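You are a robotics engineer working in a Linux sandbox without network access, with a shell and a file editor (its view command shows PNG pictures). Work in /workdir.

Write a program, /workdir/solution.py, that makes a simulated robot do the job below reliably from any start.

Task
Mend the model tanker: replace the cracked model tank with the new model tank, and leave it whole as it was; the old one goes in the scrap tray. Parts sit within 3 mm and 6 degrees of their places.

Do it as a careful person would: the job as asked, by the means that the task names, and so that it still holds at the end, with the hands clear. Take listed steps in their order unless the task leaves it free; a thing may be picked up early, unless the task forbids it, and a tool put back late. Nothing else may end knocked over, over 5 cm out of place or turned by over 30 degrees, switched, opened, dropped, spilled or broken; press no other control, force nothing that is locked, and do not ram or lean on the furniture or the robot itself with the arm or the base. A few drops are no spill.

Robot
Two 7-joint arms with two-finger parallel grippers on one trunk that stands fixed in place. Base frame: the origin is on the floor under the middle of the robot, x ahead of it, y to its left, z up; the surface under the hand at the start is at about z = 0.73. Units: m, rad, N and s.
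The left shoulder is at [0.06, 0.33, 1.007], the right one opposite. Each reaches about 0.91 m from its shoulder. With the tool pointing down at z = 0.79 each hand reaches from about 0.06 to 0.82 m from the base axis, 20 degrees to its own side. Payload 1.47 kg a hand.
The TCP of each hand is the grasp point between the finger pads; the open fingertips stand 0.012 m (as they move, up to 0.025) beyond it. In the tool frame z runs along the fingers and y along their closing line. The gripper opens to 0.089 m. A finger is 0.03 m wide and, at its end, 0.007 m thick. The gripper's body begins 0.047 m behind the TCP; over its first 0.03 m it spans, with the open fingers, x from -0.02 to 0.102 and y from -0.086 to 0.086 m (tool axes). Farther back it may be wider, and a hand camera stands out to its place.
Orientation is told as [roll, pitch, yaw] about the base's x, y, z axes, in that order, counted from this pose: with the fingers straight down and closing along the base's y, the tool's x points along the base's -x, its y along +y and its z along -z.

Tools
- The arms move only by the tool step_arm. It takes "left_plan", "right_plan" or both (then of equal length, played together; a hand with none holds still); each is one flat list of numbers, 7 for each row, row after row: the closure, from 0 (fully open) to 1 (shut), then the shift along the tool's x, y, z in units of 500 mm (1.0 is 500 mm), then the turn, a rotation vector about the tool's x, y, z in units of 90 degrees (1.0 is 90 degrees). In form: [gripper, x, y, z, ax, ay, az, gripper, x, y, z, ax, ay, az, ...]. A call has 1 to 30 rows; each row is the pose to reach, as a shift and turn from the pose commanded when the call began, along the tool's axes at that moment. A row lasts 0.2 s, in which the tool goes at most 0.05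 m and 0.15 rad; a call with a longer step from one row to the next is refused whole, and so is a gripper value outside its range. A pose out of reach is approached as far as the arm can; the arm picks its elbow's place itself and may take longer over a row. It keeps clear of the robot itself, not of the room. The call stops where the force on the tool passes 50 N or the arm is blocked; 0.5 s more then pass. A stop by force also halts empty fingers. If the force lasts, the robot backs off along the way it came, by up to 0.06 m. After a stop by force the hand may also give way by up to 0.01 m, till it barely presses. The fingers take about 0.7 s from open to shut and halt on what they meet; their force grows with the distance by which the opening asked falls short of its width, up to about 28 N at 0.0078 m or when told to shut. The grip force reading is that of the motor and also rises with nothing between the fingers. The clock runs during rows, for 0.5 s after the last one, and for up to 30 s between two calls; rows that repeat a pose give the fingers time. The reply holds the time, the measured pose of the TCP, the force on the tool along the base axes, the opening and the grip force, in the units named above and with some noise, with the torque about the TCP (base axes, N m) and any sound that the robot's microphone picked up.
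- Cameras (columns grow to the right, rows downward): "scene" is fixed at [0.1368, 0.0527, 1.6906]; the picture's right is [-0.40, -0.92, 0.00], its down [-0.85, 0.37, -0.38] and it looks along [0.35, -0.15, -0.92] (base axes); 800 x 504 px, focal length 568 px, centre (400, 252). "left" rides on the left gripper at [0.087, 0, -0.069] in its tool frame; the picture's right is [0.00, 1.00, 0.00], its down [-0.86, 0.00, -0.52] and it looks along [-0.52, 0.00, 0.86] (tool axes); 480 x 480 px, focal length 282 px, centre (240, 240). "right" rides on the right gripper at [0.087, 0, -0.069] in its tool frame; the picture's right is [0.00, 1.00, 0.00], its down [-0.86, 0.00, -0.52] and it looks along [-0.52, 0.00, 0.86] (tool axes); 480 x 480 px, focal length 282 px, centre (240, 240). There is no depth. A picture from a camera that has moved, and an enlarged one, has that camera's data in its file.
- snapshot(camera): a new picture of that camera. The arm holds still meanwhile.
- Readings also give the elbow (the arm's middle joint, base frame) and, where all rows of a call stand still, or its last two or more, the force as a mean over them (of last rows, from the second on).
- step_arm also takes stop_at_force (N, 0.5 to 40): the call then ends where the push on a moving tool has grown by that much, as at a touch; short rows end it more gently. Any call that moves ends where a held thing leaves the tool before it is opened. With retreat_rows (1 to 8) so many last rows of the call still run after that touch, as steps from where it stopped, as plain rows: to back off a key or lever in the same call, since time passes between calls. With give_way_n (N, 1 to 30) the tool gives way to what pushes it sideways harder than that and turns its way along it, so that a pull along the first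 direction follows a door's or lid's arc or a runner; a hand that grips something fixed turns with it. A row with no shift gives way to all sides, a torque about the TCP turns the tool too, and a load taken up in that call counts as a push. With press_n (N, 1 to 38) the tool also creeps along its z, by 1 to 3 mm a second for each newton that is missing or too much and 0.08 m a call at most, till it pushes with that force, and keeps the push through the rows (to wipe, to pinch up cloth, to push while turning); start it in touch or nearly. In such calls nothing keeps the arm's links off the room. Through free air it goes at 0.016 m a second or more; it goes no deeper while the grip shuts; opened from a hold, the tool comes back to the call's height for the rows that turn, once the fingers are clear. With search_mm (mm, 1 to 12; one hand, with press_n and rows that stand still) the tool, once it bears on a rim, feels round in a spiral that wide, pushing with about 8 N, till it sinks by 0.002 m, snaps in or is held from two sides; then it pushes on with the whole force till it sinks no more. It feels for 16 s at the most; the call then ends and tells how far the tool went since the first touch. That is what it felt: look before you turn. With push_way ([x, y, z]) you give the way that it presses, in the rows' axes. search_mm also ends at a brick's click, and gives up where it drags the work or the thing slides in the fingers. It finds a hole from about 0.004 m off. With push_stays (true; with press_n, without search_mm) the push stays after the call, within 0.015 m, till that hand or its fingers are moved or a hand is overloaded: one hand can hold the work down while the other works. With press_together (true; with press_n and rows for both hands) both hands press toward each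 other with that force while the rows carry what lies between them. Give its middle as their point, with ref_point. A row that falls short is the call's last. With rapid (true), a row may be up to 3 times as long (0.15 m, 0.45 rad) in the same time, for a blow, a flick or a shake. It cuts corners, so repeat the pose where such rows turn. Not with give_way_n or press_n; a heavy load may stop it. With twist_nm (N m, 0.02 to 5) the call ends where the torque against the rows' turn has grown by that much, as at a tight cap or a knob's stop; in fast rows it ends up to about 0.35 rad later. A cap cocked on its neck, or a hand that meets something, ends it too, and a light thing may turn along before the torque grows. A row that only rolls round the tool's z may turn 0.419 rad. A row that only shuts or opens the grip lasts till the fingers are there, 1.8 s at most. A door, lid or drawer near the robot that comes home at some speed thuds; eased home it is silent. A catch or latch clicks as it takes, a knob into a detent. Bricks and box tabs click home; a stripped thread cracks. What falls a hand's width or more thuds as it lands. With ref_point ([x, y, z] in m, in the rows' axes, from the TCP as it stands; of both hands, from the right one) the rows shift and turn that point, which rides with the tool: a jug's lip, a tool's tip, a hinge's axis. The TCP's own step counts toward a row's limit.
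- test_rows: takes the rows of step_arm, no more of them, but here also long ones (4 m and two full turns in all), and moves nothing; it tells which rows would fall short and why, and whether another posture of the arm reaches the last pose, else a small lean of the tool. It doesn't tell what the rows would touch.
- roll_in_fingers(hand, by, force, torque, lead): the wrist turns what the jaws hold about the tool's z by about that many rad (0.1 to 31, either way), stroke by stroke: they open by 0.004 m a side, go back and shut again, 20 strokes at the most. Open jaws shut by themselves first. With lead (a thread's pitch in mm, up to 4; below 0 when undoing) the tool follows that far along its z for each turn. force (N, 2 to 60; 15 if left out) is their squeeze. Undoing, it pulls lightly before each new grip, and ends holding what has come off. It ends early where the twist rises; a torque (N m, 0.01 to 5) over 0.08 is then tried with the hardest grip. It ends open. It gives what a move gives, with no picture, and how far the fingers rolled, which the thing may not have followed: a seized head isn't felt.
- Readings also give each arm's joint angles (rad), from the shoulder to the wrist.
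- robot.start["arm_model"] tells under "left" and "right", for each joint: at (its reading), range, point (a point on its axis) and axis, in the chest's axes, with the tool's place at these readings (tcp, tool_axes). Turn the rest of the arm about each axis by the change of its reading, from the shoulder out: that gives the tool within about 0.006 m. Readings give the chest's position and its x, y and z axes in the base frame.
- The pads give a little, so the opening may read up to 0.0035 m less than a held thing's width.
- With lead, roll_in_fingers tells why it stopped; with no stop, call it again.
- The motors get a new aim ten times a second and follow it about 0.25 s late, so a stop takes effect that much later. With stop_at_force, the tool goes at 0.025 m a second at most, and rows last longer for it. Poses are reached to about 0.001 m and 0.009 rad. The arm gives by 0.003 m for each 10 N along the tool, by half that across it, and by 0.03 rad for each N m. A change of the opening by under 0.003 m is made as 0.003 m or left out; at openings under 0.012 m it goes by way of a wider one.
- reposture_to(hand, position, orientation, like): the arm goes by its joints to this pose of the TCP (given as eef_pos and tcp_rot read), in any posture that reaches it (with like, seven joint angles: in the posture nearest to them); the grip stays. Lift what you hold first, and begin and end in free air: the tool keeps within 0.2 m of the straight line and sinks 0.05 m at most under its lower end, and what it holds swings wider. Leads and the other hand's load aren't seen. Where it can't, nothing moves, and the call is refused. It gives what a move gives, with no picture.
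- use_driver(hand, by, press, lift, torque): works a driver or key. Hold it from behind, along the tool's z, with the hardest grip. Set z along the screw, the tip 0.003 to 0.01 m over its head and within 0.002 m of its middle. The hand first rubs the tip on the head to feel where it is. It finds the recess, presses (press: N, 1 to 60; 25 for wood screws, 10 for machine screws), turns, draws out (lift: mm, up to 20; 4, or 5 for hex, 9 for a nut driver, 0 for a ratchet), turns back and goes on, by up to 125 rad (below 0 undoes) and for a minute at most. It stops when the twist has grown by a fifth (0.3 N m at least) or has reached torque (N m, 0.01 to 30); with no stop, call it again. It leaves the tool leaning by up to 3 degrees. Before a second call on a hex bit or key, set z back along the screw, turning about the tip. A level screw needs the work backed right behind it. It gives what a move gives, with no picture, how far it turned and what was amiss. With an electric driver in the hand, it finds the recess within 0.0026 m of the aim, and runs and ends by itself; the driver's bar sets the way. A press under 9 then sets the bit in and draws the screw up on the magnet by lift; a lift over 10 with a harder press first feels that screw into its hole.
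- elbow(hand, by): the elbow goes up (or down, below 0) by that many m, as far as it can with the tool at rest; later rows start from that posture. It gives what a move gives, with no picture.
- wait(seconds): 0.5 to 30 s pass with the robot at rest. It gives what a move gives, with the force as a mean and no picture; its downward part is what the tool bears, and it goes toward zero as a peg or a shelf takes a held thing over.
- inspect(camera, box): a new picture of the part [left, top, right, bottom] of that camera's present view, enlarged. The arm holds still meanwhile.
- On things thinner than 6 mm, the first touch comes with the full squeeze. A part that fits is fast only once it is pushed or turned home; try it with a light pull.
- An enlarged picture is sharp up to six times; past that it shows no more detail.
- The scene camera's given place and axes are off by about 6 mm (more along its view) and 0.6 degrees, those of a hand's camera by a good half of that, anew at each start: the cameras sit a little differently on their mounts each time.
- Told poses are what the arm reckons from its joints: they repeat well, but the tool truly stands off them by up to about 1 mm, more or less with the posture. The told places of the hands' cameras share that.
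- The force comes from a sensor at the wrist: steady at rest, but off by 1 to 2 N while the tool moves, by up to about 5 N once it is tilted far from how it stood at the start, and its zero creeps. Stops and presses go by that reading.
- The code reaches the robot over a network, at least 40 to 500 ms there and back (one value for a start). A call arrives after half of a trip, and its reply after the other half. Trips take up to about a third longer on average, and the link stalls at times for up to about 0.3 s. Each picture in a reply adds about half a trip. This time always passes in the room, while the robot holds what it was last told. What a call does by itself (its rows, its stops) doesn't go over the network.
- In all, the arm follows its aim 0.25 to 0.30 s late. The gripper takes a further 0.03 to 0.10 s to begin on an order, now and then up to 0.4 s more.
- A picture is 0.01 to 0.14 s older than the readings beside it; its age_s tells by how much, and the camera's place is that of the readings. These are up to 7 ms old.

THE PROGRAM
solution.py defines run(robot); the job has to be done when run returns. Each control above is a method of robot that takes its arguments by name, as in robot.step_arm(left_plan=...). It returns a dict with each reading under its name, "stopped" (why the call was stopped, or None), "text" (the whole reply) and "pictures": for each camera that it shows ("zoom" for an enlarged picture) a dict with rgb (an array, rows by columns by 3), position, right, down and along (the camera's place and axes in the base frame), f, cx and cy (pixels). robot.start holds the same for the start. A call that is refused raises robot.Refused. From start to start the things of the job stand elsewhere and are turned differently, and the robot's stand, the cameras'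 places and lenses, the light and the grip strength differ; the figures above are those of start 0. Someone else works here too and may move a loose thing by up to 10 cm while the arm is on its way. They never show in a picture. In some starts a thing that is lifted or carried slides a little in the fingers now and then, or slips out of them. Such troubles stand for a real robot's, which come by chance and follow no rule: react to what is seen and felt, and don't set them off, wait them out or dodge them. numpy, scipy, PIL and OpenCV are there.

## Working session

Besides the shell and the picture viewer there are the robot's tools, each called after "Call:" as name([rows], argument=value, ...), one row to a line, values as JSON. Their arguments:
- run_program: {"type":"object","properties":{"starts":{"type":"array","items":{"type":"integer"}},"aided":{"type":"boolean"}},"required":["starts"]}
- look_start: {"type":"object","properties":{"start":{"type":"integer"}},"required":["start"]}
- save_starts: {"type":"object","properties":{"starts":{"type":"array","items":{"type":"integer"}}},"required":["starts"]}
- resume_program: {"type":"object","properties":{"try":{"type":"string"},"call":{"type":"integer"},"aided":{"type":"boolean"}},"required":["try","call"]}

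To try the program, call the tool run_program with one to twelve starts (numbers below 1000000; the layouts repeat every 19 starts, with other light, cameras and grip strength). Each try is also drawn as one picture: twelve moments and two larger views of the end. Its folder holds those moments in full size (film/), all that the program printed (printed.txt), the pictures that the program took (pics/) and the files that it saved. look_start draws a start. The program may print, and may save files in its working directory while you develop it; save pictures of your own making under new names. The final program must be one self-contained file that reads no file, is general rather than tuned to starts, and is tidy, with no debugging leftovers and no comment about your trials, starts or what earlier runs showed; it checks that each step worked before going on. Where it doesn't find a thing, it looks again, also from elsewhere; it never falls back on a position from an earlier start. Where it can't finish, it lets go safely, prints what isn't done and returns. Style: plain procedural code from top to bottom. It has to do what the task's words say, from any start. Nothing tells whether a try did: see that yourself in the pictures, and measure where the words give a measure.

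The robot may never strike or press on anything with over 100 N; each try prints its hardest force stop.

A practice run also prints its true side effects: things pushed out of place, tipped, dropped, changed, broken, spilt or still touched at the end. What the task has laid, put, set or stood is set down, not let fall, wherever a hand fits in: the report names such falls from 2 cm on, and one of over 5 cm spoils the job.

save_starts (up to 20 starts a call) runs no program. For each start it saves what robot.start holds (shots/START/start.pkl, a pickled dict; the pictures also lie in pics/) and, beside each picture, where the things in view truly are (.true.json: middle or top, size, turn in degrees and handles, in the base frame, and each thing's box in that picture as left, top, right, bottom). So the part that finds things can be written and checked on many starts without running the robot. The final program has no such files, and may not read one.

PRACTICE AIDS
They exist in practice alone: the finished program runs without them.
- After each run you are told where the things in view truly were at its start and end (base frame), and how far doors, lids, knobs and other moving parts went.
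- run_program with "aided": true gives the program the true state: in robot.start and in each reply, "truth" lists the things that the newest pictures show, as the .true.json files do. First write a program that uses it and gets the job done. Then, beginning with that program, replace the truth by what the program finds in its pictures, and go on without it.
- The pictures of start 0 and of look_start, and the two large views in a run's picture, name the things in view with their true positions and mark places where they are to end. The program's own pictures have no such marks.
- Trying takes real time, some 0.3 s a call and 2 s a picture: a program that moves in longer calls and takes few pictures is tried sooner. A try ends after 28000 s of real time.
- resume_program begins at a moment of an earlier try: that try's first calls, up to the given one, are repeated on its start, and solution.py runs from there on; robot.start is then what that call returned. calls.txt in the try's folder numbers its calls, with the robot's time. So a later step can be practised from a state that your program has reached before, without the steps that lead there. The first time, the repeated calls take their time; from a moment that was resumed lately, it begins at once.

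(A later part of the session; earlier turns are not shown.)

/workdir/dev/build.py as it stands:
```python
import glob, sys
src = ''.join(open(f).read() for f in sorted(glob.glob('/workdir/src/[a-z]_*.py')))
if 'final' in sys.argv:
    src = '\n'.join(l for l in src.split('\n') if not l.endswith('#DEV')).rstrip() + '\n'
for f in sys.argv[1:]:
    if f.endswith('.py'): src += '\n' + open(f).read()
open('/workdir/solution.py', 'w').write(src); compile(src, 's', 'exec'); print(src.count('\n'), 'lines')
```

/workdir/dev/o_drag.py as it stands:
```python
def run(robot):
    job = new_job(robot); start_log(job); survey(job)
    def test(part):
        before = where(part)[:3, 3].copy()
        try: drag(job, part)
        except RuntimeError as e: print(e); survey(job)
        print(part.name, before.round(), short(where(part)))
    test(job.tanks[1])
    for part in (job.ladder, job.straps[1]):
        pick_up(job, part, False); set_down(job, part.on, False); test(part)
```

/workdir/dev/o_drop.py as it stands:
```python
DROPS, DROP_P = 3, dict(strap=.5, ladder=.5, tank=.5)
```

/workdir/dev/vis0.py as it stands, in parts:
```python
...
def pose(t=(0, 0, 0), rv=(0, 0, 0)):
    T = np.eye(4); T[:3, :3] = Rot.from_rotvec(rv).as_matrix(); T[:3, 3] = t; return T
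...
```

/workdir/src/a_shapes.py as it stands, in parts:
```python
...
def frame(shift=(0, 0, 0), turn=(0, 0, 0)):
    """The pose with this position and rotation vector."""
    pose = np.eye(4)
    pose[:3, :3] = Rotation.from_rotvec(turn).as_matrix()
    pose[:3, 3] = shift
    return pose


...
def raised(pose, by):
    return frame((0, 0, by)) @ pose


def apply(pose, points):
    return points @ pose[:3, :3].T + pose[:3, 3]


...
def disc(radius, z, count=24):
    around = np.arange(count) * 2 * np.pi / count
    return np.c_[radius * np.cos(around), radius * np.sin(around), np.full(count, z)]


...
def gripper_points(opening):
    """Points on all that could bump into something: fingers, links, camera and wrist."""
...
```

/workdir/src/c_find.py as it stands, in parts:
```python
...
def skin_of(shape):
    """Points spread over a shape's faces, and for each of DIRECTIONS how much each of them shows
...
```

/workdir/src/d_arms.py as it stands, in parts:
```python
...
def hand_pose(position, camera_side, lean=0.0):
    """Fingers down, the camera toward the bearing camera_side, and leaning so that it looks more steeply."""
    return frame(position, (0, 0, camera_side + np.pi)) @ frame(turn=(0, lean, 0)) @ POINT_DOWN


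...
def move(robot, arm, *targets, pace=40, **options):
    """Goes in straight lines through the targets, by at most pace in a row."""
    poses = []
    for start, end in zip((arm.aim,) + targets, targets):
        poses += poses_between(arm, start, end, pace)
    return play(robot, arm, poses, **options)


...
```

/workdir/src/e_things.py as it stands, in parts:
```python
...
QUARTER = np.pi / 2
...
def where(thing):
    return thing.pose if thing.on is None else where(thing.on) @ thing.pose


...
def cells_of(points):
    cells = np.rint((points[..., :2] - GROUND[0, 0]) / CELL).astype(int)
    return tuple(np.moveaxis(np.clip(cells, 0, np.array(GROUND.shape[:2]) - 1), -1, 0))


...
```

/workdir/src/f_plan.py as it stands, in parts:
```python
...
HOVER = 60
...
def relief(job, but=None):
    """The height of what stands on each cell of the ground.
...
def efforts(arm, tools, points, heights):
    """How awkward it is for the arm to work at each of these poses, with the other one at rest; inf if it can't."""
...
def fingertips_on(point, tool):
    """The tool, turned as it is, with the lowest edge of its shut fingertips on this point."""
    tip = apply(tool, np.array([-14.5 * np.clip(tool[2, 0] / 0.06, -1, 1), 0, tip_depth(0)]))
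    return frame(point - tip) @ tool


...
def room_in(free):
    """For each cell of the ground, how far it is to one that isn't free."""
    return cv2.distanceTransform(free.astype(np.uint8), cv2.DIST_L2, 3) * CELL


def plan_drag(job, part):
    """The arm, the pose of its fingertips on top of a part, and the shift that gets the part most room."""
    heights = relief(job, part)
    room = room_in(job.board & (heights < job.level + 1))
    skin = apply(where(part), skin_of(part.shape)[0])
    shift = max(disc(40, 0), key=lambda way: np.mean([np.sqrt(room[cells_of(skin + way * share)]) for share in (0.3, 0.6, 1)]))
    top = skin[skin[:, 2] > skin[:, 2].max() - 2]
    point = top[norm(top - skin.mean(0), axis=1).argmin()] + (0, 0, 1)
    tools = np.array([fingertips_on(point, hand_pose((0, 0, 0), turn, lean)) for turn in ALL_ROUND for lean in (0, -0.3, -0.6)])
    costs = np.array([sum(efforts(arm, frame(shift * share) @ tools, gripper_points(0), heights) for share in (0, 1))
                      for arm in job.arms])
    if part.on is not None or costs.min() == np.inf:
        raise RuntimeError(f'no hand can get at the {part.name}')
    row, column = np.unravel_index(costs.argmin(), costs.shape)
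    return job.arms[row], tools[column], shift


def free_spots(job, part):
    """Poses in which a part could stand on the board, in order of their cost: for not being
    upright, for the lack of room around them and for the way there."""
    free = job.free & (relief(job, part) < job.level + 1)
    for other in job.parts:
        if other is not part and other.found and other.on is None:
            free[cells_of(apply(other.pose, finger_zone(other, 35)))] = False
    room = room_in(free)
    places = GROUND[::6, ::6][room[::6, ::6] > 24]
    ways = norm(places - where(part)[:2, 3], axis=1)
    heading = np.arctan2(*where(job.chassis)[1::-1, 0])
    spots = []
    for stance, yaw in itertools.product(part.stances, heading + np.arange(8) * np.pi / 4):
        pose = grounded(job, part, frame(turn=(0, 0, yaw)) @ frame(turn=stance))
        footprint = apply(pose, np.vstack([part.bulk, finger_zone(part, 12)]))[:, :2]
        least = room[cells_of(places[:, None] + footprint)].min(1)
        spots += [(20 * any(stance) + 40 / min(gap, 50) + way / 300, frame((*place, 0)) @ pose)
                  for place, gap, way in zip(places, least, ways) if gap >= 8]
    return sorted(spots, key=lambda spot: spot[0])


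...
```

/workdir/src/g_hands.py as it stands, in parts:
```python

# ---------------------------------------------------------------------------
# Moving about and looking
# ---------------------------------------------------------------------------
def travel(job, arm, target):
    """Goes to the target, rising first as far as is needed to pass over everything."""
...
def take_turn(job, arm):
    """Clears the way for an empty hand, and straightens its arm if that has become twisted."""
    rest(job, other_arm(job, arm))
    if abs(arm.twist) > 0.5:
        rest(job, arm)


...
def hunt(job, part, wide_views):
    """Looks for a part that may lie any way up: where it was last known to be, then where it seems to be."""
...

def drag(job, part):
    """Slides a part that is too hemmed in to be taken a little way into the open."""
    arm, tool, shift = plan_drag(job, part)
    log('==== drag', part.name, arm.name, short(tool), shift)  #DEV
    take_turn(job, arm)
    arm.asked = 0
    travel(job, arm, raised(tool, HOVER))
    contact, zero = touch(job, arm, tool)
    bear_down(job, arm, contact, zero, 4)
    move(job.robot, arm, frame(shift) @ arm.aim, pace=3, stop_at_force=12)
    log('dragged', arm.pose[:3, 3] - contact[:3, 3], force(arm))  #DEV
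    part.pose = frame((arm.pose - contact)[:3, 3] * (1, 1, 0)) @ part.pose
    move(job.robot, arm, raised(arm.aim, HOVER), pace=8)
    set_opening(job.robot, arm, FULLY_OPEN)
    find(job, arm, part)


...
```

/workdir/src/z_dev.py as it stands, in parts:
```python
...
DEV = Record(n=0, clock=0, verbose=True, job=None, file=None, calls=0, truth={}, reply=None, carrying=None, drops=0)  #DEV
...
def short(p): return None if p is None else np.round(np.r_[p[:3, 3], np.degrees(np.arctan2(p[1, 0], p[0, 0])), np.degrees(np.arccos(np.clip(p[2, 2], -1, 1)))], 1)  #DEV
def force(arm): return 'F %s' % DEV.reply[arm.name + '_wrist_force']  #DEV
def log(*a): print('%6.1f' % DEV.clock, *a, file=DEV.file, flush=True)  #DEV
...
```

```bash
cd /workdir; python - <<'E'
import re
s = open('src/f_plan.py').read()
a, b = s.index('def plan_drag'), s.index('def free_spots')
s = s[:a] + '''def plan_push(job, part):
    """The arm, and the poses of its shut fingertips before and after the push that gets a part most room."""
    with_it, without, points = relief(job), relief(job, part), gripper_points(0)
    room = room_in(job.board & (without < job.level + 1))
    skin = apply(where(part), skin_of(part.shape)[0])
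    middle, starts, ends, gains = skin.mean(0), [], [], []
    for way in disc(1, 0):
        lane = skin[abs(np.cross(skin - middle, way)[:, 2]) < 16]
        rear = middle + way * ((lane - middle) @ way).min()
        gain = np.mean([np.sqrt(room[cells_of(skin + way * length)]) for length in (12, 24, 36)])
        for gap, depth, turn, lean in itertools.product((14, 24), (2, 14), np.arange(4) * QUARTER, (0, -0.5)):
            turned = hand_pose((0, 0, 0), np.arctan2(way[1], way[0]) + turn, lean)
            starts.append(fingertips_on(rear - way * gap - (0, 0, depth), turned))
            ends.append(frame(way * (gap + 28)) @ starts[-1])
            gains.append(10 * gain + depth / 10 - gap / 10)
    costs = np.array([efforts(arm, np.array(starts), points, with_it) + efforts(arm, np.array(ends), points, without)
                      for arm in job.arms]) - gains
    if part.on is not None or costs.min() == np.inf:
        raise RuntimeError(f'no hand can get at the {part.name}')
    row, column = np.unravel_index(costs.argmin(), costs.shape)
    return job.arms[row], starts[column], ends[column]


''' + s[b:]
open('src/f_plan.py', 'w').write(s)
s = open('src/g_hands.py').read()
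a, b = s.index('def drag'), s.index('# ---------------------------------------------------------------------------\n# Taking a part')
s = s[:a] + '''def push_out(job, part):
    """Pushes a fallen part that is too hemmed in to be taken a little way into the open."""
    arm, start, end = plan_push(job, part)
    log('==== push', part.name, arm.name, short(start), (end - start)[:3, 3])  #DEV
    take_turn(job, arm)
    arm.asked = 0
    travel(job, arm, raised(start, HOVER))
    if not move(job.robot, arm, start, pace=4, stop_at_force=3):
        move(job.robot, arm, end, pace=3, stop_at_force=4)
        part.pose = frame((arm.pose - start)[:3, 3] * 0.8) @ part.pose
    log('dragged', arm.pose[:3, 3] - start[:3, 3], force(arm))  #DEV
    move(job.robot, arm, raised(arm.aim, HOVER), pace=8)
    part.found = hunt(job, part, [])
    if not part.found:
        raise RuntimeError(f'the {part.name} is not to be seen after the push')


''' + s[b:]
s = s.replace('drag(job, part)\n            continue', 'push_out(job, part)\n            continue')
open('src/g_hands.py', 'w').write(s)
E
sed -i 's/try: drag(/try: push_out(/' dev/o_drag.py; python dev/build.py dev/o_drag.py; cat dev/t13.py; cat dev/t10.py | head -30
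```

```text
1674 lines
exec(open('/workdir/dev/t10.py').read())
from multiprocessing import Pool
import os
cv2.setNumThreads(1)
cases = all_cases()
def one(i):
    c = cases[i]; vs, job, part = open_case(c); f = f'/tmp/found{i}.pkl'
    if not os.path.exists(f):
        ok = locate(job, part, vs[6:] + vs[:2], tumbled_guesses(job, part, vs[6:] + vs[:2])); pickle.dump((ok, part.pose), open(f, 'wb'))
    ok, part.pose = pickle.load(open(f, 'rb')); part.found = ok; job.failures = []
    out = '%2d %-6s t%3d err %.0f |' % (i, part.name[:6], c['truth'][4], err(part, part.pose, c['truth'])[0])
    if not ok: return out + ' not found'
    map_board(job, vs[:2])
    for _ in range(4):
        ch = plan(job, part, False)
        if ch is None:
            arm, tool, shift = plan_drag(job, part); out += f' drag {arm.name[0]} {shift.round()} {short(tool)}'; part.pose = frame(shift) @ part.pose; continue
        arm, grasp, goal, carrier = ch
        out += f' {arm.name[0]} w{grasp.width:.0f} c{grasp.cost:.0f} tilt %.0f>%.0f to %.0f;' % (*[np.degrees(np.arccos(min(1, -(p @ grasp.tool)[2, 2]))) for p in (where(part), goal)], short(goal)[4])
        put_on(part, None, goal)
        if goal[2, 2] > .99: break
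    return out
if sys.argv[0].endswith('t13.py'):
  with Pool(2) as p:
    for o in p.imap(one, [int(a) for a in sys.argv[1:]] or range(len(cases))): print(o, flush=True)
exec(open('/workdir/dev/t9.py').read())
DEV.file = open('/tmp/log.txt', 'w')
def all_cases():
    out = []
    for f in sorted(glob.glob('/workdir/runs/02[3-9]*/cases.pkl')):
        for c in pickle.load(open(f, 'rb')): out.append(dict(c, run=f.split('/')[-2]))
    return out
def open_case(c):
    vs, job = loadv(c['run'], range(c['first'], c['first'] + 10)); part = job.parts[c['part']]
    fresh = new_job(Record(start=pickle.load(open('/workdir/shots/0/start.pkl', 'rb'))))
    for a, b in zip(job.things, fresh.things):
        for k, v in vars(b).items():
            if k not in ('on', 'pose', 'found', 'placed', 'home'): setattr(a, k, v)
    return vs, job, part
def err(part, pose, t):
    p = corners_of(part.shape); m = apply(pose, (p.min(0) + p.max(0)) / 2)
    tilt = np.degrees(np.arccos(np.clip(pose[2, 2], -1, 1)))
    return norm(m - t[:3]), min(abs(tilt - t[4]), abs(180 - tilt - t[4]) if part.name == 'ladder' else 999)
def draw(vs, job, part, poses):
    return [overlay(v, [(part.shape, inv(camera_of(v)) @ p) for p in poses]) for v in vs]
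if sys.argv[0].endswith('t10.py'):
    ims = []
    for i, c in enumerate(all_cases()):
        v, j = pickle.load(open(f'/workdir/runs/{c["run"]}/view{c["first"] + 7:03d}.pkl', 'rb'))
        u = np.rint(pixels_of(v, c['truth'][:3])).astype(int); im = np.pad(v.rgb, ((130, 130), (130, 130), (0, 0)))[u[1]:u[1] + 260, u[0]:u[0] + 260].copy()
        cv2.putText(im, str(i), (5, 20), 0, .7, (255, 0, 255), 2); ims.append(im)
    sheet(ims, 7)
```

Call:
run_program(starts=[2,10], aided=true)

```text
start 2: the program ran to its end; ended at 253 s after 94 calls; force stops 0; side effects: none; picture: runs/028_start2/film.png
truly, at the start (base frame, m): model tanker chassis middle [0.593, 0.032, 0.79], turned -91.0 degrees; new model tank middle [0.586, 0.315, 0.765], turned 75.0 degrees; tanker ladder middle [0.593, 0.014, 0.842], turned -91.0 degrees; model tank strap middle [0.594, 0.05, 0.814], turned -91.0 degrees; model tank strap middle [0.592, -0.022, 0.814], turned -91.0 degrees; cracked model tank middle [0.593, 0.014, 0.81], turned -91.0 degrees; scrap tin top [0.505, -0.23, 0.743], turned -91.0 degrees; scrap tray middle [0.505, -0.23, 0.751], turned -91.0 degrees; tanker project board middle [0.519, 0.03, 0.739], turned -91.0 degrees
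truly, at the end (base frame, m): model tanker chassis middle [0.593, 0.032, 0.79], turned -91.0 degrees; new model tank middle [0.577, 0.316, 0.765], turned 84.0 degrees; tanker ladder middle [0.451, 0.074, 0.744], turned -100.0 degrees; model tank strap middle [0.593, 0.05, 0.814], turned -91.0 degrees; model tank strap middle [0.441, -0.087, 0.746], turned 178.0 degrees; cracked model tank middle [0.593, 0.014, 0.81], turned -91.0 degrees; scrap tin top [0.505, -0.23, 0.743], turned -91.0 degrees; tanker project board middle [0.519, 0.03, 0.739], turned -91.0 degrees; scrap tray middle [0.505, -0.23, 0.751], turned -91.0 degrees; tanker leaflet middle [0.821, 0.048, 0.863], turned -86.0 degrees
new tank [586. 314. 739.] [577.3 315.4 739.6  83.8   0.2]
ladder [464.  70. 740.] [ 450.6   73.3  739.4 -100.3    0.5]
rear strap [441. -50. 739.] [440.8 -57.6 744.6 -24.6  90.3]

start 10: the program ran to its end; ended at 189 s after 88 calls; force stops 0; side effects: none; picture: runs/028_start10/film.png
truly, at the start (base frame, m): model tanker chassis middle [0.527, 0.009, 0.79], turned -89.0 degrees; new model tank middle [0.458, 0.228, 0.765], turned -53.0 degrees; tanker ladder middle [0.527, -0.009, 0.842], turned -89.0 degrees; model tank strap middle [0.527, 0.027, 0.814], turned -89.0 degrees; model tank strap middle [0.528, -0.045, 0.814], turned -89.0 degrees; cracked model tank middle [0.527, -0.009, 0.81], turned -89.0 degrees; scrap tin top [0.452, -0.233, 0.743], turned -91.0 degrees; tanker project board middle [0.467, 0.027, 0.739], turned -91.0 degrees; scrap tray middle [0.452, -0.233, 0.751], turned -91.0 degrees; tanker leaflet middle [0.787, 0.117, 0.863], turned -87.0 degrees
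truly, at the end (base frame, m): model tanker chassis middle [0.527, 0.009, 0.79], turned -89.0 degrees; new model tank middle [0.468, 0.241, 0.765], turned -42.0 degrees; tanker ladder middle [0.394, 0.012, 0.744], turned -90.0 degrees; model tank strap middle [0.527, 0.026, 0.814], turned -89.0 degrees; model tank strap middle [0.56, -0.261, 0.769], turned 0.0 degrees; cracked model tank middle [0.527, -0.009, 0.81], turned -89.0 degrees; scrap tin top [0.452, -0.233, 0.743], turned -91.0 degrees; scrap tray middle [0.452, -0.233, 0.751], turned -91.0 degrees; tanker project board middle [0.467, 0.027, 0.739], turned -91.0 degrees; yellow resin bottle middle [0.927, -0.377, 0.792], turned -98.0 degrees; teal resin bottle middle [0.897, -0.472, 0.792], turned -118.0 degrees; tanker leaflet middle [0.787, 0.117, 0.863], turned -87.0 degrees
new tank [457. 228. 739.] [467.  241.7 737.2 -42.    0.5]
ladder [393. -26. 738.] [392.7  13.7 737.8 -90.2   0. ]
rear strap [ 560. -219.  738.] [ 560.  -261.9  737.8   -0.     1.1]
```

```bash
cd /workdir; grep -h -B3 "dragged" runs/028*/log.txt | cut -c1-190; sed -i "s/arm, tool, shift = plan_drag(job, part); out/arm, tool, end = plan_push(job, part); shift = (end - tool)[:3, 3] * .6; out/" dev/t13.py; OMP_NUM_THREADS=1 OPENBLAS_NUM_THREADS=1 python dev/t13.py 2>&1 | tail -20; grep -h "drag\|TROUBLE\|view" runs/024_start1/log.txt | grep -B1 "drag " | head; grep -h "drag\|view" runs/024_start10/log.txt | grep -B1 "drag "
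```

```text
  28.7       c14 right [455.9 151.5 833.1] off [-2.1 -0.8 -1.1] F [0.2, 0.1, -0.3] open 0.0 elb -0.1609 q3 0.03  
  32.5       c15 right [455.9 151.  773.3] off [-2.1 -1.3 -0.9] F [0.5, 0.1, 0.1] open 0.0 elb -0.149 q3 0.03  
  36.1       c16 right [455.7 193.8 773. ] off [-2.3 -0.5 -1.2] F [0.2, 0.1, -0.2] open 0.0 elb -0.127 q3 0.04  
  36.1 dragged [-2.26 41.49 -1.23] F [0.2, 0.1, -0.2]
--
  94.0       c43 left [ 393.4 -105.   825.5] off [ 0.4  0.2 -0.2] F [0.6, 0.5, -0.3] open 0.0 elb 0.2221 q3 0.42  
  97.8       c44 left [ 392.4 -105.1  764.9] off [-0.6  0.1 -0.8] F [0.3, 0.0, -0.4] open 0.0 elb 0.2039 q3 0.36  
 101.4       c45 left [392.7 -63.6 765.8] off [-0.3 -0.4  0.1] F [0.3, 0.0, -0.2] open 0.0 elb 0.227 q3 0.39  
 101.4 dragged [-0.33 41.59  0.09] F [0.3, 0.0, -0.2]
--
 166.2       c76 right [ 559.6 -163.1  843.9] off [-0.4  0.3  0.2] F [0.0, 0.2, 0.0] open 0.0 elb -0.2868 q3 0.05  
 170.0       c77 right [ 559.9 -163.1  784.1] off [-0.1  0.3  0.4] F [0.5, 0.4, 0.2] open 0.0 elb -0.279 q3 0.04  
 174.2       c78 right [ 560.1 -215.5  783.6] off [ 0.1 -0.1 -0.1] F [0.4, 0.3, -0.4] open 0.0 elb -0.2952 q3 0.02  
 174.2 dragged [  0.15 -52.14  -0.08] F [0.4, 0.3, -0.4]
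--
  37.0       c14 left [644.6 349.3 832.8] off [-0.2 -0.1 -1.2] F [-0.2, 0.1, -0.3] open 0.0 elb 0.2958 q3 -0.35  
  41.3       c15 left [644.3 349.1 773.6] off [-0.5 -0.3 -0.4] F [0.2, -0.1, 0.2] open 0.0 elb 0.2911 q3 -0.34  
  44.3       c16 left [624.6 337.3 774.4] off [16.2  8.9  0.4] F [0.2, 0.1, 0.2] open 0.0 elb 0.287 q3 -0.34  stopped in row 10 (left hand): touch
  44.3 dragged [-20.19 -12.12   0.39] F [0.2, 0.1, 0.2]
--
 128.5       c46 left [497.8   9.8 827.8] off [ 0.2 -0.6  0.2] F [0.1, -0.2, 0.3] open 0.0 elb 0.2551 q3 0.28  
 132.7       c47 left [497.6  10.3 767.8] off [-0.  -0.1  0.2] F [0.2, -0.1, 0.1] open 0.0 elb 0.244 q3 0.25  
 136.7       c48 left [477.   46.5 767.6] off [ 0.4 -0.3 -0. ] F [0.3, 0.0, 0.3] open 0.0 elb 0.2599 q3 0.26  
 136.7 dragged [-20.61  36.06  -0.  ] F [0.3, 0.0, 0.3]
--
 217.8       c80 left [413.7 -21.2 843.1] off [ 0.5  1.  -0.9] F [0.3, -0.1, 0.1] open 0.0 elb 0.272 q3 0.57  
 222.8       c81 left [412.6 -22.2 782.6] off [-0.6 -0.  -1.4] F [0.3, -0.1, 0.4] open 0.0 elb 0.2579 q3 0.50  
 226.8       c82 left [441.9 -51.2 782.6] off [-1.   0.7 -1.4] F [-0.2, 0.0, 0.3] open 0.0 elb 0.2431 q3 0.47  
 226.8 dragged [ 28.72 -29.03  -1.43] F [-0.2, 0.0, 0.3]
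 0 ladder t180 err 2 | drag l [-25.   0.   0.] [459.7  -8.  769.6 180.  151.4] l w28 c0 tilt 1>0 to 0;
 1 rear s t 90 err 2 | r w62 c0 tilt 1>0 to 90; r w62 c0 tilt 34>56 to 0;
 2 front  t 78 err 2 | r w62 c6 tilt 10>0 to 90; r w62 c0 tilt 45>45 to 0;
 3 ladder t124 err 3 | r w28 c0 tilt 33>23 to 0;
 4 ladder t  0 err 1 | r w28 c0 tilt 34>34 to 0;
 5 rear s t  0 err 1 | r w62 c0 tilt 1>0 to 0;
 6 ladder t180 err 270 | not found
 7 rear s t180 err 3 | r w62 c6 tilt 56>34 to 90; r w62 c0 tilt 45>45 to 0;
 8 front  t 20 err 3 | r w62 c0 tilt 7>11 to 0;
 9 ladder t  0 err 2 | r w28 c15 tilt 23>23 to 0;
10 rear s t 20 err 2 | r w62 c0 tilt 8>11 to 0;
11 ladder t  0 err 2 | drag l [ 7. 24.  0.] [551.2  61.8 764.7 -15.  180. ] l w28 c0 tilt 2>0 to 0;
12 rear s t 90 err 4 | r w62 c0 tilt 10>0 to 90; l w62 c0 tilt 34>56 to 0;
13 front  t 90 err 2 | l w62 c0 tilt 48>45 to 0;
14 cracke t  0 err 0 | drag r [-30.   8.   0.] [ 613.3 -107.5  773.6  165.   180. ] r w54 c5 tilt 2>0 to 0;
15 new ta t  0 err 0 | r w54 c5 tilt 1>0 to 0;
16 ladder t  0 err 0 | r w28 c0 tilt 0>0 to 0;
17 ladder t 57 err 3 | r w28 c0 tilt 22>34 to 0;
 211.9 view 23 c107
 211.9 ==== drag front strap left [613.9 131.8 821.3 -33.7 180. ] [-38.64 -10.35   0.  ]
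--
 274.3 view 31 c133
 274.3 ==== drag front strap left [669.7 133.5 821.2 -33.7 180. ] [-38.64 -10.35   0.  ]
--
 337.3 view 39 c159
 337.3 ==== drag front strap left [669.5 133.7 820.9 -33.7 180. ] [-38.64 -10.35   0.  ]
--
 399.7 view 47 c185
 316.2 view 35 c159
 316.2 ==== drag new tank left [ 536.9  -19.2  869.8 -168.8  180. ] [-40.   0.   0.]
--
 387.4 view 43 c186
 387.4 ==== drag new tank left [ 523.   -17.3  870.4 -168.8  180. ] [-40.   0.   0.]
--
 421.9 view 45 c198
 421.9 ==== drag new tank left [ 565.5  -23.4  816.  -168.8  180. ] [38.64 10.35  0.  ]
```

```bash
cd /workdir; sed -i 's/move(job.robot, arm, end, pace=3, stop_at_force=4)/move(job.robot, arm, end, pace=3, stop_at_force=7)/' src/g_hands.py; echo "DROPS, DROP_P = 2, dict(strap=.3, ladder=.25, tank=.5)" > dev/o_drop.py; python dev/build.py dev/o_drop.py
```

```text
1665 lines
```

Call:
run_program(starts=[32,33,34,35,36,37,38,39], aided=true)

```text
start 32: the program ran to its end; ended at 605 s after 283 calls; force stops 0; side effects: none; picture: runs/029_start32/film.png
truly, at the start (base frame, m): model tanker chassis middle [0.542, -0.014, 0.79], turned -91.0 degrees; new model tank middle [0.52, 0.2, 0.765], turned 61.0 degrees; tanker ladder middle [0.542, -0.032, 0.842], turned -91.0 degrees; model tank strap middle [0.542, 0.004, 0.814], turned -91.0 degrees; model tank strap middle [0.542, -0.068, 0.814], turned -91.0 degrees; cracked model tank middle [0.542, -0.032, 0.81], turned -91.0 degrees; scrap tin top [0.51, -0.303, 0.743], turned -92.0 degrees; scrap tray middle [0.51, -0.303, 0.751], turned -92.0 degrees; tanker project board middle [0.53, -0.044, 0.739], turned -92.0 degrees
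truly, at the end (base frame, m): model tanker chassis middle [0.542, -0.013, 0.79], turned -91.0 degrees; new model tank middle [0.542, -0.031, 0.81], turned 89.0 degrees; tanker ladder middle [0.542, -0.031, 0.842], turned -91.0 degrees; model tank strap middle [0.542, 0.005, 0.814], turned -91.0 degrees; model tank strap middle [0.541, -0.067, 0.814], turned -91.0 degrees; cracked model tank middle [0.509, -0.302, 0.769], turned -92.0 degrees; scrap tin top [0.51, -0.303, 0.743], turned -92.0 degrees; scrap tray middle [0.51, -0.303, 0.751], turned -92.0 degrees; tanker leaflet middle [0.836, 0.134, 0.863], turned -95.0 degrees; tanker project board middle [0.53, -0.044, 0.739], turned -92.0 degrees
Trouble: the cracked tank slipped out of the fingers
The tanker is mended.

start 33: the program ran to its end; ended at 553 s after 275 calls; force stops 0; side effects: none; picture: runs/029_start33/film.png
truly, at the start (base frame, m): model tanker chassis middle [0.621, -0.015, 0.79], turned -70.0 degrees; new model tank middle [0.623, 0.244, 0.765], turned -147.0 degrees; tanker ladder middle [0.627, -0.032, 0.842], turned -70.0 degrees; model tank strap middle [0.615, 0.001, 0.814], turned -70.0 degrees; model tank strap middle [0.64, -0.066, 0.814], turned -70.0 degrees; cracked model tank middle [0.627, -0.032, 0.81], turned -70.0 degrees; scrap tin top [0.551, -0.262, 0.743], turned -94.0 degrees; tanker project board middle [0.577, -0.003, 0.739], turned -94.0 degrees; scrap tray middle [0.551, -0.262, 0.751], turned -94.0 degrees
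truly, at the end (base frame, m): model tanker chassis middle [0.619, -0.013, 0.79], turned -70.0 degrees; new model tank middle [0.626, -0.03, 0.81], turned 110.0 degrees; tanker ladder middle [0.626, -0.03, 0.842], turned -70.0 degrees; model tank strap middle [0.613, 0.003, 0.814], turned -70.0 degrees; model tank strap middle [0.638, -0.064, 0.814], turned 110.0 degrees; cracked model tank middle [0.554, -0.261, 0.769], turned 87.0 degrees; scrap tin top [0.551, -0.262, 0.743], turned -94.0 degrees; scrap tray middle [0.551, -0.262, 0.751], turned -94.0 degrees; tanker project board middle [0.577, -0.003, 0.739], turned -94.0 degrees; tanker leaflet middle [0.899, 0.065, 0.863], turned -89.0 degrees
Trouble: the rear strap slipped out of the fingers
The tanker is mended.

start 34: the program ran to its end; ended at 915 s after 368 calls; force stops 0; side effects: none; picture: runs/029_start34/film.png
truly, at the start (base frame, m): model tanker chassis middle [0.594, 0.002, 0.79], turned -103.0 degrees; new model tank middle [0.546, 0.243, 0.765], turned -108.0 degrees; tanker ladder middle [0.589, -0.016, 0.842], turned -103.0 degrees; model tank strap middle [0.598, 0.019, 0.814], turned -103.0 degrees; model tank strap middle [0.581, -0.051, 0.814], turned -103.0 degrees; cracked model tank middle [0.589, -0.016, 0.81], turned -103.0 degrees; scrap tin top [0.558, -0.281, 0.743], turned -89.0 degrees; scrap tray middle [0.558, -0.281, 0.751], turned -89.0 degrees; tanker project board middle [0.565, -0.021, 0.739], turned -89.0 degrees
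truly, at the end (base frame, m): model tanker chassis middle [0.594, 0.001, 0.79], turned -103.0 degrees; new model tank middle [0.546, 0.243, 0.765], turned -108.0 degrees; tanker ladder middle [0.488, 0.07, 0.744], turned 77.0 degrees; model tank strap middle [0.657, 0.165, 0.769], turned -103.0 degrees; model tank strap middle [0.463, -0.074, 0.769], turned 167.0 degrees; cracked model tank middle [0.479, -0.255, 0.77], turned -98.0 degrees; scrap tin top [0.499, -0.279, 0.743], turned -98.0 degrees; scrap tray middle [0.499, -0.279, 0.751], turned -98.0 degrees; tanker project board middle [0.565, -0.021, 0.739], turned -89.0 degrees
Trouble: the cracked tank slipped out of the fingers
Trouble: the cracked tank does not keep its place
Trouble: the fingers did not close on the cracked tank
Trouble: not found: scrap tray
Trouble: not found: scrap tray
Trouble: the fingers did not close on the cracked tank
Trouble: the fingers did not close on the cracked tank
Trouble: the fingers did not close on the cracked tank
Trouble: the fingers did not close on the cracked tank
Trouble: the fingers did not close on the cracked tank
Trouble: the fingers did not close on the cracked tank
Trouble: the fingers did not close on the cracked tank
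Not in place: cracked tank, new tank, front strap, rear strap, ladder

start 35: the program ran to its end; ended at 1725 s after 705 calls; force stops 0; side effects: none; picture: runs/029_start35/film.png
truly, at the start (base frame, m): model tanker chassis middle [0.491, -0.029, 0.79], turned -72.0 degrees; new model tank middle [0.513, 0.266, 0.765], turned 133.0 degrees; tanker ladder middle [0.497, -0.046, 0.842], turned -72.0 degrees; model tank strap middle [0.486, -0.011, 0.814], turned -72.0 degrees; model tank strap middle [0.508, -0.08, 0.814], turned -72.0 degrees; cracked model tank middle [0.497, -0.046, 0.81], turned -72.0 degrees; scrap tin top [0.507, -0.307, 0.743], turned -89.0 degrees; scrap tray middle [0.507, -0.307, 0.751], turned -89.0 degrees; tanker project board middle [0.511, -0.047, 0.739], turned -89.0 degrees
truly, at the end (base frame, m): model tanker chassis middle [0.493, -0.026, 0.79], turned -72.0 degrees; new model tank middle [0.499, -0.043, 0.81], turned 108.0 degrees; tanker ladder middle [0.499, -0.042, 0.842], turned -72.0 degrees; model tank strap middle [0.487, -0.009, 0.814], turned -72.0 degrees; model tank strap middle [0.51, -0.077, 0.814], turned -72.0 degrees; cracked model tank middle [0.506, -0.307, 0.769], turned -88.0 degrees; scrap tin top [0.507, -0.309, 0.743], turned -88.0 degrees; scrap tray middle [0.507, -0.309, 0.751], turned -88.0 degrees; tanker leaflet middle [0.849, -0.139, 0.863], turned -93.0 degrees; tanker project board middle [0.511, -0.047, 0.739], turned -89.0 degrees
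Trouble: the ladder slipped out of the fingers
Trouble: the cracked tank slipped out of the fingers
Trouble: the cracked tank does not keep its place
Trouble: the cracked tank does not keep its place
Trouble: the cracked tank does not keep its place
Trouble: the cracked tank does not keep its place
Trouble: the cracked tank does not keep its place
The tanker is mended.

start 36: the program ran to its end; ended at 1140 s after 345 calls; force stops 0; side effects: tank old was dropped, not set down; picture: runs/029_start36/film.png
truly, at the start (base frame, m): model tanker chassis middle [0.661, -0.024, 0.79], turned -74.0 degrees; new model tank middle [0.693, 0.217, 0.765], turned 155.0 degrees; tanker ladder middle [0.666, -0.041, 0.842], turned -74.0 degrees; model tank strap middle [0.656, -0.007, 0.814], turned -74.0 degrees; model tank strap middle [0.676, -0.076, 0.814], turned -74.0 degrees; cracked model tank middle [0.666, -0.041, 0.81], turned -74.0 degrees; scrap tin top [0.682, -0.262, 0.743], turned -84.0 degrees; tanker project board middle [0.664, -0.002, 0.739], turned -84.0 degrees; scrap tray middle [0.682, -0.262, 0.751], turned -84.0 degrees
truly, at the end (base frame, m): model tanker chassis middle [0.661, -0.024, 0.79], turned -74.0 degrees; new model tank middle [0.693, 0.217, 0.765], turned 155.0 degrees; tanker ladder middle [0.559, -0.05, 0.744], turned -74.0 degrees; model tank strap middle [0.561, 0.19, 0.769], turned 16.0 degrees; model tank strap middle [0.583, -0.265, 0.769], turned 16.0 degrees; cracked model tank middle [0.773, -0.475, 0.756], turned 153.0 degrees; scrap tin top [0.682, -0.262, 0.743], turned -84.0 degrees; scrap tray middle [0.682, -0.262, 0.751], turned -84.0 degrees
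Trouble: the cracked tank slipped out of the fingers
Trouble: not found: cracked tank
Trouble: not found: cracked tank
Trouble: the cracked tank is not to be seen after the push
Trouble: not found: cracked tank
Trouble: not found: cracked tank
Trouble: not found: cracked tank
Trouble: not found: cracked tank
Trouble: not found: cracked tank
Trouble: not found: cracked tank
Trouble: not found: cracked tank
Trouble: not found: cracked tank
Not in place: cracked tank, new tank, front strap, rear strap, ladder

start 37: the program ran to its end; ended at 524 s after 238 calls; force stops 0; side effects: none; picture: runs/029_start37/film.png
truly, at the start (base frame, m): model tanker chassis middle [0.59, -0.048, 0.79], turned -85.0 degrees; new model tank middle [0.491, 0.242, 0.765], turned 22.0 degrees; tanker ladder middle [0.591, -0.066, 0.842], turned -85.0 degrees; model tank strap middle [0.588, -0.03, 0.814], turned -85.0 degrees; model tank strap middle [0.594, -0.102, 0.814], turned -85.0 degrees; cracked model tank middle [0.591, -0.066, 0.81], turned -85.0 degrees; scrap tin top [0.512, -0.349, 0.743], turned -87.0 degrees; tanker project board middle [0.508, -0.089, 0.739], turned -87.0 degrees; scrap tray middle [0.512, -0.349, 0.751], turned -87.0 degrees
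truly, at the end (base frame, m): model tanker chassis middle [0.589, -0.048, 0.79], turned -85.0 degrees; new model tank middle [0.591, -0.066, 0.81], turned -85.0 degrees; tanker ladder middle [0.591, -0.065, 0.842], turned -85.0 degrees; model tank strap middle [0.588, -0.03, 0.814], turned -85.0 degrees; model tank strap middle [0.594, -0.102, 0.814], turned -85.0 degrees; cracked model tank middle [0.51, -0.351, 0.769], turned -87.0 degrees; scrap tin top [0.512, -0.349, 0.743], turned -87.0 degrees; scrap tray middle [0.512, -0.349, 0.751], turned -87.0 degrees; tanker leaflet middle [0.821, -0.057, 0.863], turned -86.0 degrees; tanker project board middle [0.508, -0.089, 0.739], turned -87.0 degrees
Trouble: the cracked tank slipped out of the fingers
Trouble: stopped in row 3 (right hand): the held thing left the tool; the commanded pose is now the measured one
The tanker is mended.

start 38: the program ran to its end; ended at 925 s after 431 calls; force stops 0; side effects: none; picture: runs/029_start38/film.png
truly, at the start (base frame, m): model tanker chassis middle [0.42, 0.02, 0.79], turned -87.0 degrees; new model tank middle [0.499, 0.227, 0.765], turned -35.0 degrees; tanker ladder middle [0.421, 0.002, 0.842], turned -87.0 degrees; model tank strap middle [0.419, 0.038, 0.814], turned -87.0 degrees; model tank strap middle [0.423, -0.034, 0.814], turned -87.0 degrees; cracked model tank middle [0.421, 0.002, 0.81], turned -87.0 degrees; scrap tin top [0.486, -0.278, 0.743], turned -91.0 degrees; scrap tray middle [0.486, -0.278, 0.751], turned -91.0 degrees; tanker project board middle [0.501, -0.019, 0.739], turned -91.0 degrees
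truly, at the end (base frame, m): model tanker chassis middle [0.42, 0.019, 0.79], turned -87.0 degrees; new model tank middle [0.421, 0.001, 0.81], turned -87.0 degrees; tanker ladder middle [0.421, 0.001, 0.842], turned -87.0 degrees; model tank strap middle [0.419, 0.037, 0.814], turned -87.0 degrees; model tank strap middle [0.423, -0.035, 0.814], turned -87.0 degrees; cracked model tank middle [0.483, -0.279, 0.769], turned 88.0 degrees; scrap tin top [0.486, -0.279, 0.743], turned -91.0 degrees; scrap tray middle [0.486, -0.279, 0.751], turned -91.0 degrees; tanker leaflet middle [0.85, -0.056, 0.863], turned -91.0 degrees; tanker project board middle [0.501, -0.019, 0.739], turned -91.0 degrees
Trouble: the new tank slipped out of the fingers
Trouble: the rear strap slipped out of the fingers
Trouble: the fingers met something above the rear strap
Trouble: the fingers met something above the rear strap
Trouble: the fingers met something above the rear strap
Trouble: the fingers met something above the rear strap
Trouble: the fingers met something above the rear strap
The tanker is mended.

start 39: the program ran to its end; ended at 642 s after 310 calls; force stops 0; side effects: none; picture: runs/029_start39/film.png
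truly, at the start (base frame, m): model tanker chassis middle [0.66, -0.056, 0.79], turned -91.0 degrees; new model tank middle [0.652, 0.235, 0.765], turned -124.0 degrees; tanker ladder middle [0.66, -0.074, 0.842], turned -91.0 degrees; model tank strap middle [0.66, -0.038, 0.814], turned -91.0 degrees; model tank strap middle [0.659, -0.11, 0.814], turned -91.0 degrees; cracked model tank middle [0.66, -0.074, 0.81], turned -91.0 degrees; scrap tin top [0.562, -0.328, 0.743], turned -91.0 degrees; tanker project board middle [0.575, -0.068, 0.739], turned -91.0 degrees; scrap tray middle [0.562, -0.328, 0.751], turned -91.0 degrees
truly, at the end (base frame, m): model tanker chassis middle [0.659, -0.056, 0.79], turned -91.0 degrees; new model tank middle [0.659, -0.074, 0.81], turned 89.0 degrees; tanker ladder middle [0.659, -0.074, 0.842], turned -92.0 degrees; model tank strap middle [0.659, -0.038, 0.814], turned -91.0 degrees; model tank strap middle [0.658, -0.11, 0.814], turned -91.0 degrees; cracked model tank middle [0.565, -0.329, 0.769], turned -90.0 degrees; scrap tin top [0.562, -0.328, 0.743], turned -91.0 degrees; scrap tray middle [0.562, -0.328, 0.751], turned -91.0 degrees; tanker project board middle [0.575, -0.068, 0.739], turned -91.0 degrees; tanker leaflet middle [0.894, 0.02, 0.863], turned -81.0 degrees
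Trouble: the ladder slipped out of the fingers
Trouble: the cracked tank slipped out of the fingers
The tanker is mended.
```

```bash
cd /workdir; for s in 34 35 36 37 38; do dev/sum.sh 029_start$s | grep -v "^ [0-9.]* .* pk $" | cut -c1-420 | head -22; done; for s in 34 35 36; do grep -A1 -h DROP runs/029_start$s/log.txt | cut -c1-150; done
```

```text
== 029_start34

 168.4 cracked tank True R.0 R.0 !! the cracked tank slipped out of the fingers 
 235.8 cracked tank True 
 235.8 push cracked tank right [ 594.2 -291.7 778.5 -90. 180. ] [-52. 0. 0.] dragged [-0.8 -0.18 1.8 ] F [0.4, -0.1, 0.2] 
 276.2 push cracked tank right [ 594.3 -291.5 778.2 -90. 180. ] [-52. 0. 0.] dragged [-0.2 -0.01 2.08] F [0.1, -0.1, -0.1] 
 307.4 push cracked tank right [ 594.8 -291.4 778.1 -90. 180. ] [-52. 0. 0.] dragged [-0.88 0.16 1.9 ] F [-0.1, 0.0, 0.9] 
 342.6 push cracked tank right [ 595.2 -291.4 778.5 -0. 180. ] [-52. 0. 0.] dragged [-0.02 -0.55 9.48] F [0.1, -0.1, 1.1] 
 373.0 push cracked tank right [ 595.2 -291.3 778. -0. 180. ] [-52. 0. 0.] dragged [-0.25 0.63 9.99] F [0.2, 0.0, 0.8] !! the cracked tank does not keep its place 
 422.1 cracked tank True 
 422.1 push cracked tank right [ 585.2 -291. 790.6 -90. 180. ] [-42. 0. 0.] dragged [-42.13 0.56 -0.12] F [1.4, 0.7, 1.1] 
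 459.3 push cracked tank right [ 563.9 -291.1 790.5 -90. 180. ] [-52. 0. 0.] dragged [-52.56 0.07 0.21] F [1.7, 0.4, 0.6] 
 505.6 push cracked tank right [ 510.3 -354.8 789.9 120. 180. ] [-21. 36.37 0. ] dragged [-21.71 35.82 0.04] F [0.7, -1.3, 0.1] R.5w49c8 !! the fingers did not close on the cracked tank {scrap s0.04} !! not found: scrap tray {scrap s0.05} !! not found: scrap tray 
 633.7 cracked tank True R.9w49c8 !! the fingers did not close on the cracked tank {scrap s0.47} 
 677.1 cracked tank True R.5w49c8 !! the fingers did not close on the cracked tank 
 715.3 cracked tank True R.5w49c8 {cracked s0.43} !! the fingers did not close on the cracked tank 
 757.4 cracked tank True R.5w49c8 {cracked s0.31} R.5w49c8 {cracked s0.36} !! the fingers did not close on the cracked tank {cracked s0.47} 
 805.8 cracked tank True R.5w49c8 {cracked s0.39} !! the fingers did not close on the cracked tank 
 848.0 cracked tank True R.5w49c8 !! the fingers did not close on the cracked tank 
 885.0 cracked tank True R.5w49c8 {cracked s0.30} !! the fingers did not close on the cracked tank END GAVE UP
== 029_start35

 17.9 ladder False L.0 L.0 !! the ladder slipped out of the fingers 
 228.1 cracked tank True R.0 R.0 !! the cracked tank slipped out of the fingers 
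 293.6 cracked tank True 
 293.6 push cracked tank right [ 599.1 -168.1 786.3 15. 180. ] [-50.23 -13.46 0. ] dragged [-50. -12.96 0.35] F [0.5, 0.2, -0.2] 
 336.7 push cracked tank right [ 559.3 -195.1 786.3 -90. 180. ] [-52. 0. 0.] dragged [-51.55 0.36 0.88] F [0.0, -0.1, -0.2] 
 382.9 push cracked tank right [ 517.9 -192.8 785.8 -90. 180. ] [-52. 0. 0.] dragged [-52.21 -0.26 0.13] F [0.3, -0.4, -0.4] 
 424.2 push cracked tank right [ 364.4 -237. 790.2 60. 151.4] [21. 36.37 0. ] dragged [20.87 36.06 0.22] F [0.2, -1.0, 0.5] 
 466.1 push cracked tank right [ 321.4 -124.9 778.1 60. 151.4] [ 45.03 -26. 0. ] dragged [ 45.38 -25.58 -0.06] F [0.3, -0.3, -0.7] !! the cracked tank does not keep its place 
 527.0 cracked tank True 
 527.0 push cracked tank right [ 487.9 -248.9 788.8 45. 180. ] [-36.77 36.77 0. ] dragged [-37.78 36.34 0.13] F [0.5, -0.9, -0.1] 
 562.7 push cracked tank right [ 330. -144.2 789.7 75. 151.4] [ 50.23 -13.46 0. ] dragged [ 50.12 -13.05 0.45] F [0.2, -0.4, -0.6] 
 606.3 push cracked tank right [ 532.8 -201.9 786. -105. 180. ] [-50.23 13.46 0. ] dragged [-51.05 13.68 0.2 ] F [0.3, -0.8, -0.4] 
 641.9 push cracked tank right [ 328.8 -151.1 790. 75. 151.4] [ 50.23 -13.46 0. ] dragged [ 50.51 -13.29 -0.63] F [-0.1, -0.4, -0.2] 
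 684.5 push cracked tank right [ 530.9 -204.4 786.1 -15. 180. ] [-50.23 13.46 0. ] dragged [-50.37 13.17 0.33] F [0.7, -1.5, 1.3] !! the cracked tank does not keep its place 
 737.9 cracked tank True 
 737.9 push cracked tank right [ 326.1 -151.5 793.1 75. 151.4] [ 50.23 -13.46 0. ] dragged [ 49.65 -13.08 -0.33] F [0.3, -0.3, -0.4] 
 775.6 push cracked tank right [ 527.5 -204.4 786.3 -15. 180. ] [-50.23 13.46 0. ] dragged [-50.49 14.09 0.01] F [0.5, -1.1, -0.2] 
 810.6 push cracked tank right [ 322.7 -150.6 790.1 75. 151.4] [ 50.23 -13.46 0. ] dragged [ 50.58 -13.63 0.09] F [0.3, -0.4, -1.1] 
 853.9 push cracked tank right [ 524.8 -203.9 786.2 -15. 180. ] [-50.23 13.46 0. ] dragged [-50.28 13.92 0.44] F [0.3, 0.1, -0.8] 
 888.7 push cracked tank right [ 320.2 -150.1 790. 75. 151.4] [ 50.23 -13.46 0. ] dragged [ 50.15 -13.75 0.29] F [0.2, 0.0, -0.8] !! the cracked tank does not keep its place 
== 029_start36

 151.7 cracked tank True R.0 R.0 !! the cracked tank slipped out of the fingers {cracked s0.02} {cracked s0.01} !! not found: cracked tank {cracked s0.02} {cracked s0.03} !! not found: cracked tank {cracked s0.46} 
 450.3 cracked tank True 
 450.3 push cracked tank right [ 584.3 -465.4 773.8 90. 151.4] [52. 0. 0.] dragged [51.73 0.02 -0.37] F [0.8, 0.9, 0.5] {cracked s0.43} 
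 512.2 push cracked tank right [ 627.4 -459.5 778.5 90. 151.4] [52. 0. 0.] dragged [51.51 0.59 -0.15] F [0.7, 0.7, 0.5] 
 562.7 push cracked tank right [ 670.2 -456.6 773.2 90. 151.4] [52. 0. 0.] dragged [52.27 1.21 -0.58] F [0.4, 1.0, 0.3] 
 612.7 push cracked tank right [ 849.2 -402.8 768.4 135. 151.4] [-36.77 -36.77 0. ] dragged [-35.87 -36.72 0.43] F [0.5, 1.0, 0.3] {cracked s0.06} !! the cracked tank is not to be seen after the push {cracked s0.07} !! not found: cracked tank {cracked s0.07} !! not found: cracked tank {cracked s0.06} !! not found: cracked tank {cracked s0.06} !! not found: cracked tank {cracked s0.07} !! not found: cracked tank {crac
== 029_start37

 146.3 cracked tank True R.0 R.0 !! the cracked tank slipped out of the fingers !! stopped in row 3 (right hand): the held thing left the tool; the commanded pose is now the measured one {chassis s0.49} 
 211.2 cracked tank True R.2 R.2 st-0.7 OK 1.5 -2.8 -1.1 
 261.5 new tank True L.0 L.0 d0.5 OK -0.2 0.5 -1.0 
 315.0 front strap True R.0 R.0 d0.5 <snap> P20.9 OK 0.2 -0.0 0.4 
 383.2 rear strap True R.0 R.0 d0.2 <snap> P20.9 OK 0.4 -0.0 -0.0 
 456.2 ladder True R.0 R.0 d-0.3 OK -0.6 0.2 0.2 END
== 029_start38
{chassis s0.45} 
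 133.9 cracked tank True R.0 R.0 st-1.2 OK -0.7 2.2 0.1 
 170.4 new tank True L.0 L.0 !! the new tank slipped out of the fingers 
 334.7 new tank True R.9 R.9 d-1.0 OK 1.9 -0.8 -1.1 
 373.3 front strap True R.0 R.0 d0.8 <snap> P21.2 OK 0.0 0.0 0.1 
 428.1 rear strap True R.0 R.0 !! the rear strap slipped out of the fingers 
 517.8 rear strap True 
 517.8 push rear strap right [ 502. -181.7 783.3 -0. 180. ] [52. 0. 0.] dragged [52.68 0. -0.11] F [-0.1, 0.0, 0.9] R.8w62c10 {rear s0.47} !! the fingers met something above the rear strap 
 592.7 rear strap True R.7 {rear s0.33} !! the fingers met something above the rear strap 
 625.0 rear strap True R.7 {rear s0.49} !! the fingers met something above the rear strap 
 657.6 rear strap True R.7 {rear s0.49} !! the fingers met something above the rear strap 
 689.3 rear strap True R.7 !! the fingers met something above the rear strap 
 800.9 rear strap True L.0 L.0 d1.6 <snap> P29.9 OK -0.1 0.0 1.0 
 862.5 ladder True L.0 L.0 d0.2 OK -0.0 0.2 0.6 {chassis s0.43} END
 187.1 DROP cracked tank
 193.2       c100 right [ 559.3 -279.2  846.6] off [ 0.1 -0.1 -0.1] F [0.1, 0.0, -0.2] open 0.0 elb -0.336 q3 0.27  the held thing left the tool
  43.9 DROP ladder
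  50.1       c24 left [554.9  31.4 892.1] off [-29.1 -38.6  65.5] F [0.0, 0.0, 0.2] open 0.0 elb 0.2499 q3 0.09  the held thing left the tool
--
 246.4 DROP cracked tank
 254.0       c115 right [ 504.9 -248.1  889. ] off [-0.7 18.7 -0.2] F [0.0, -0.1, -0.4] open 0.0 elb -0.3179 q3 -0.03  the held thing left the tool
 174.9 DROP cracked tank
 183.4       c78 right [ 677.  -184.6  889.8] off [-3.8 50.4 -0.5] F [-0.3, 0.4, 0.1] open 0.0 elb -0.274 q3 -0.06  the held thing left the tool
```

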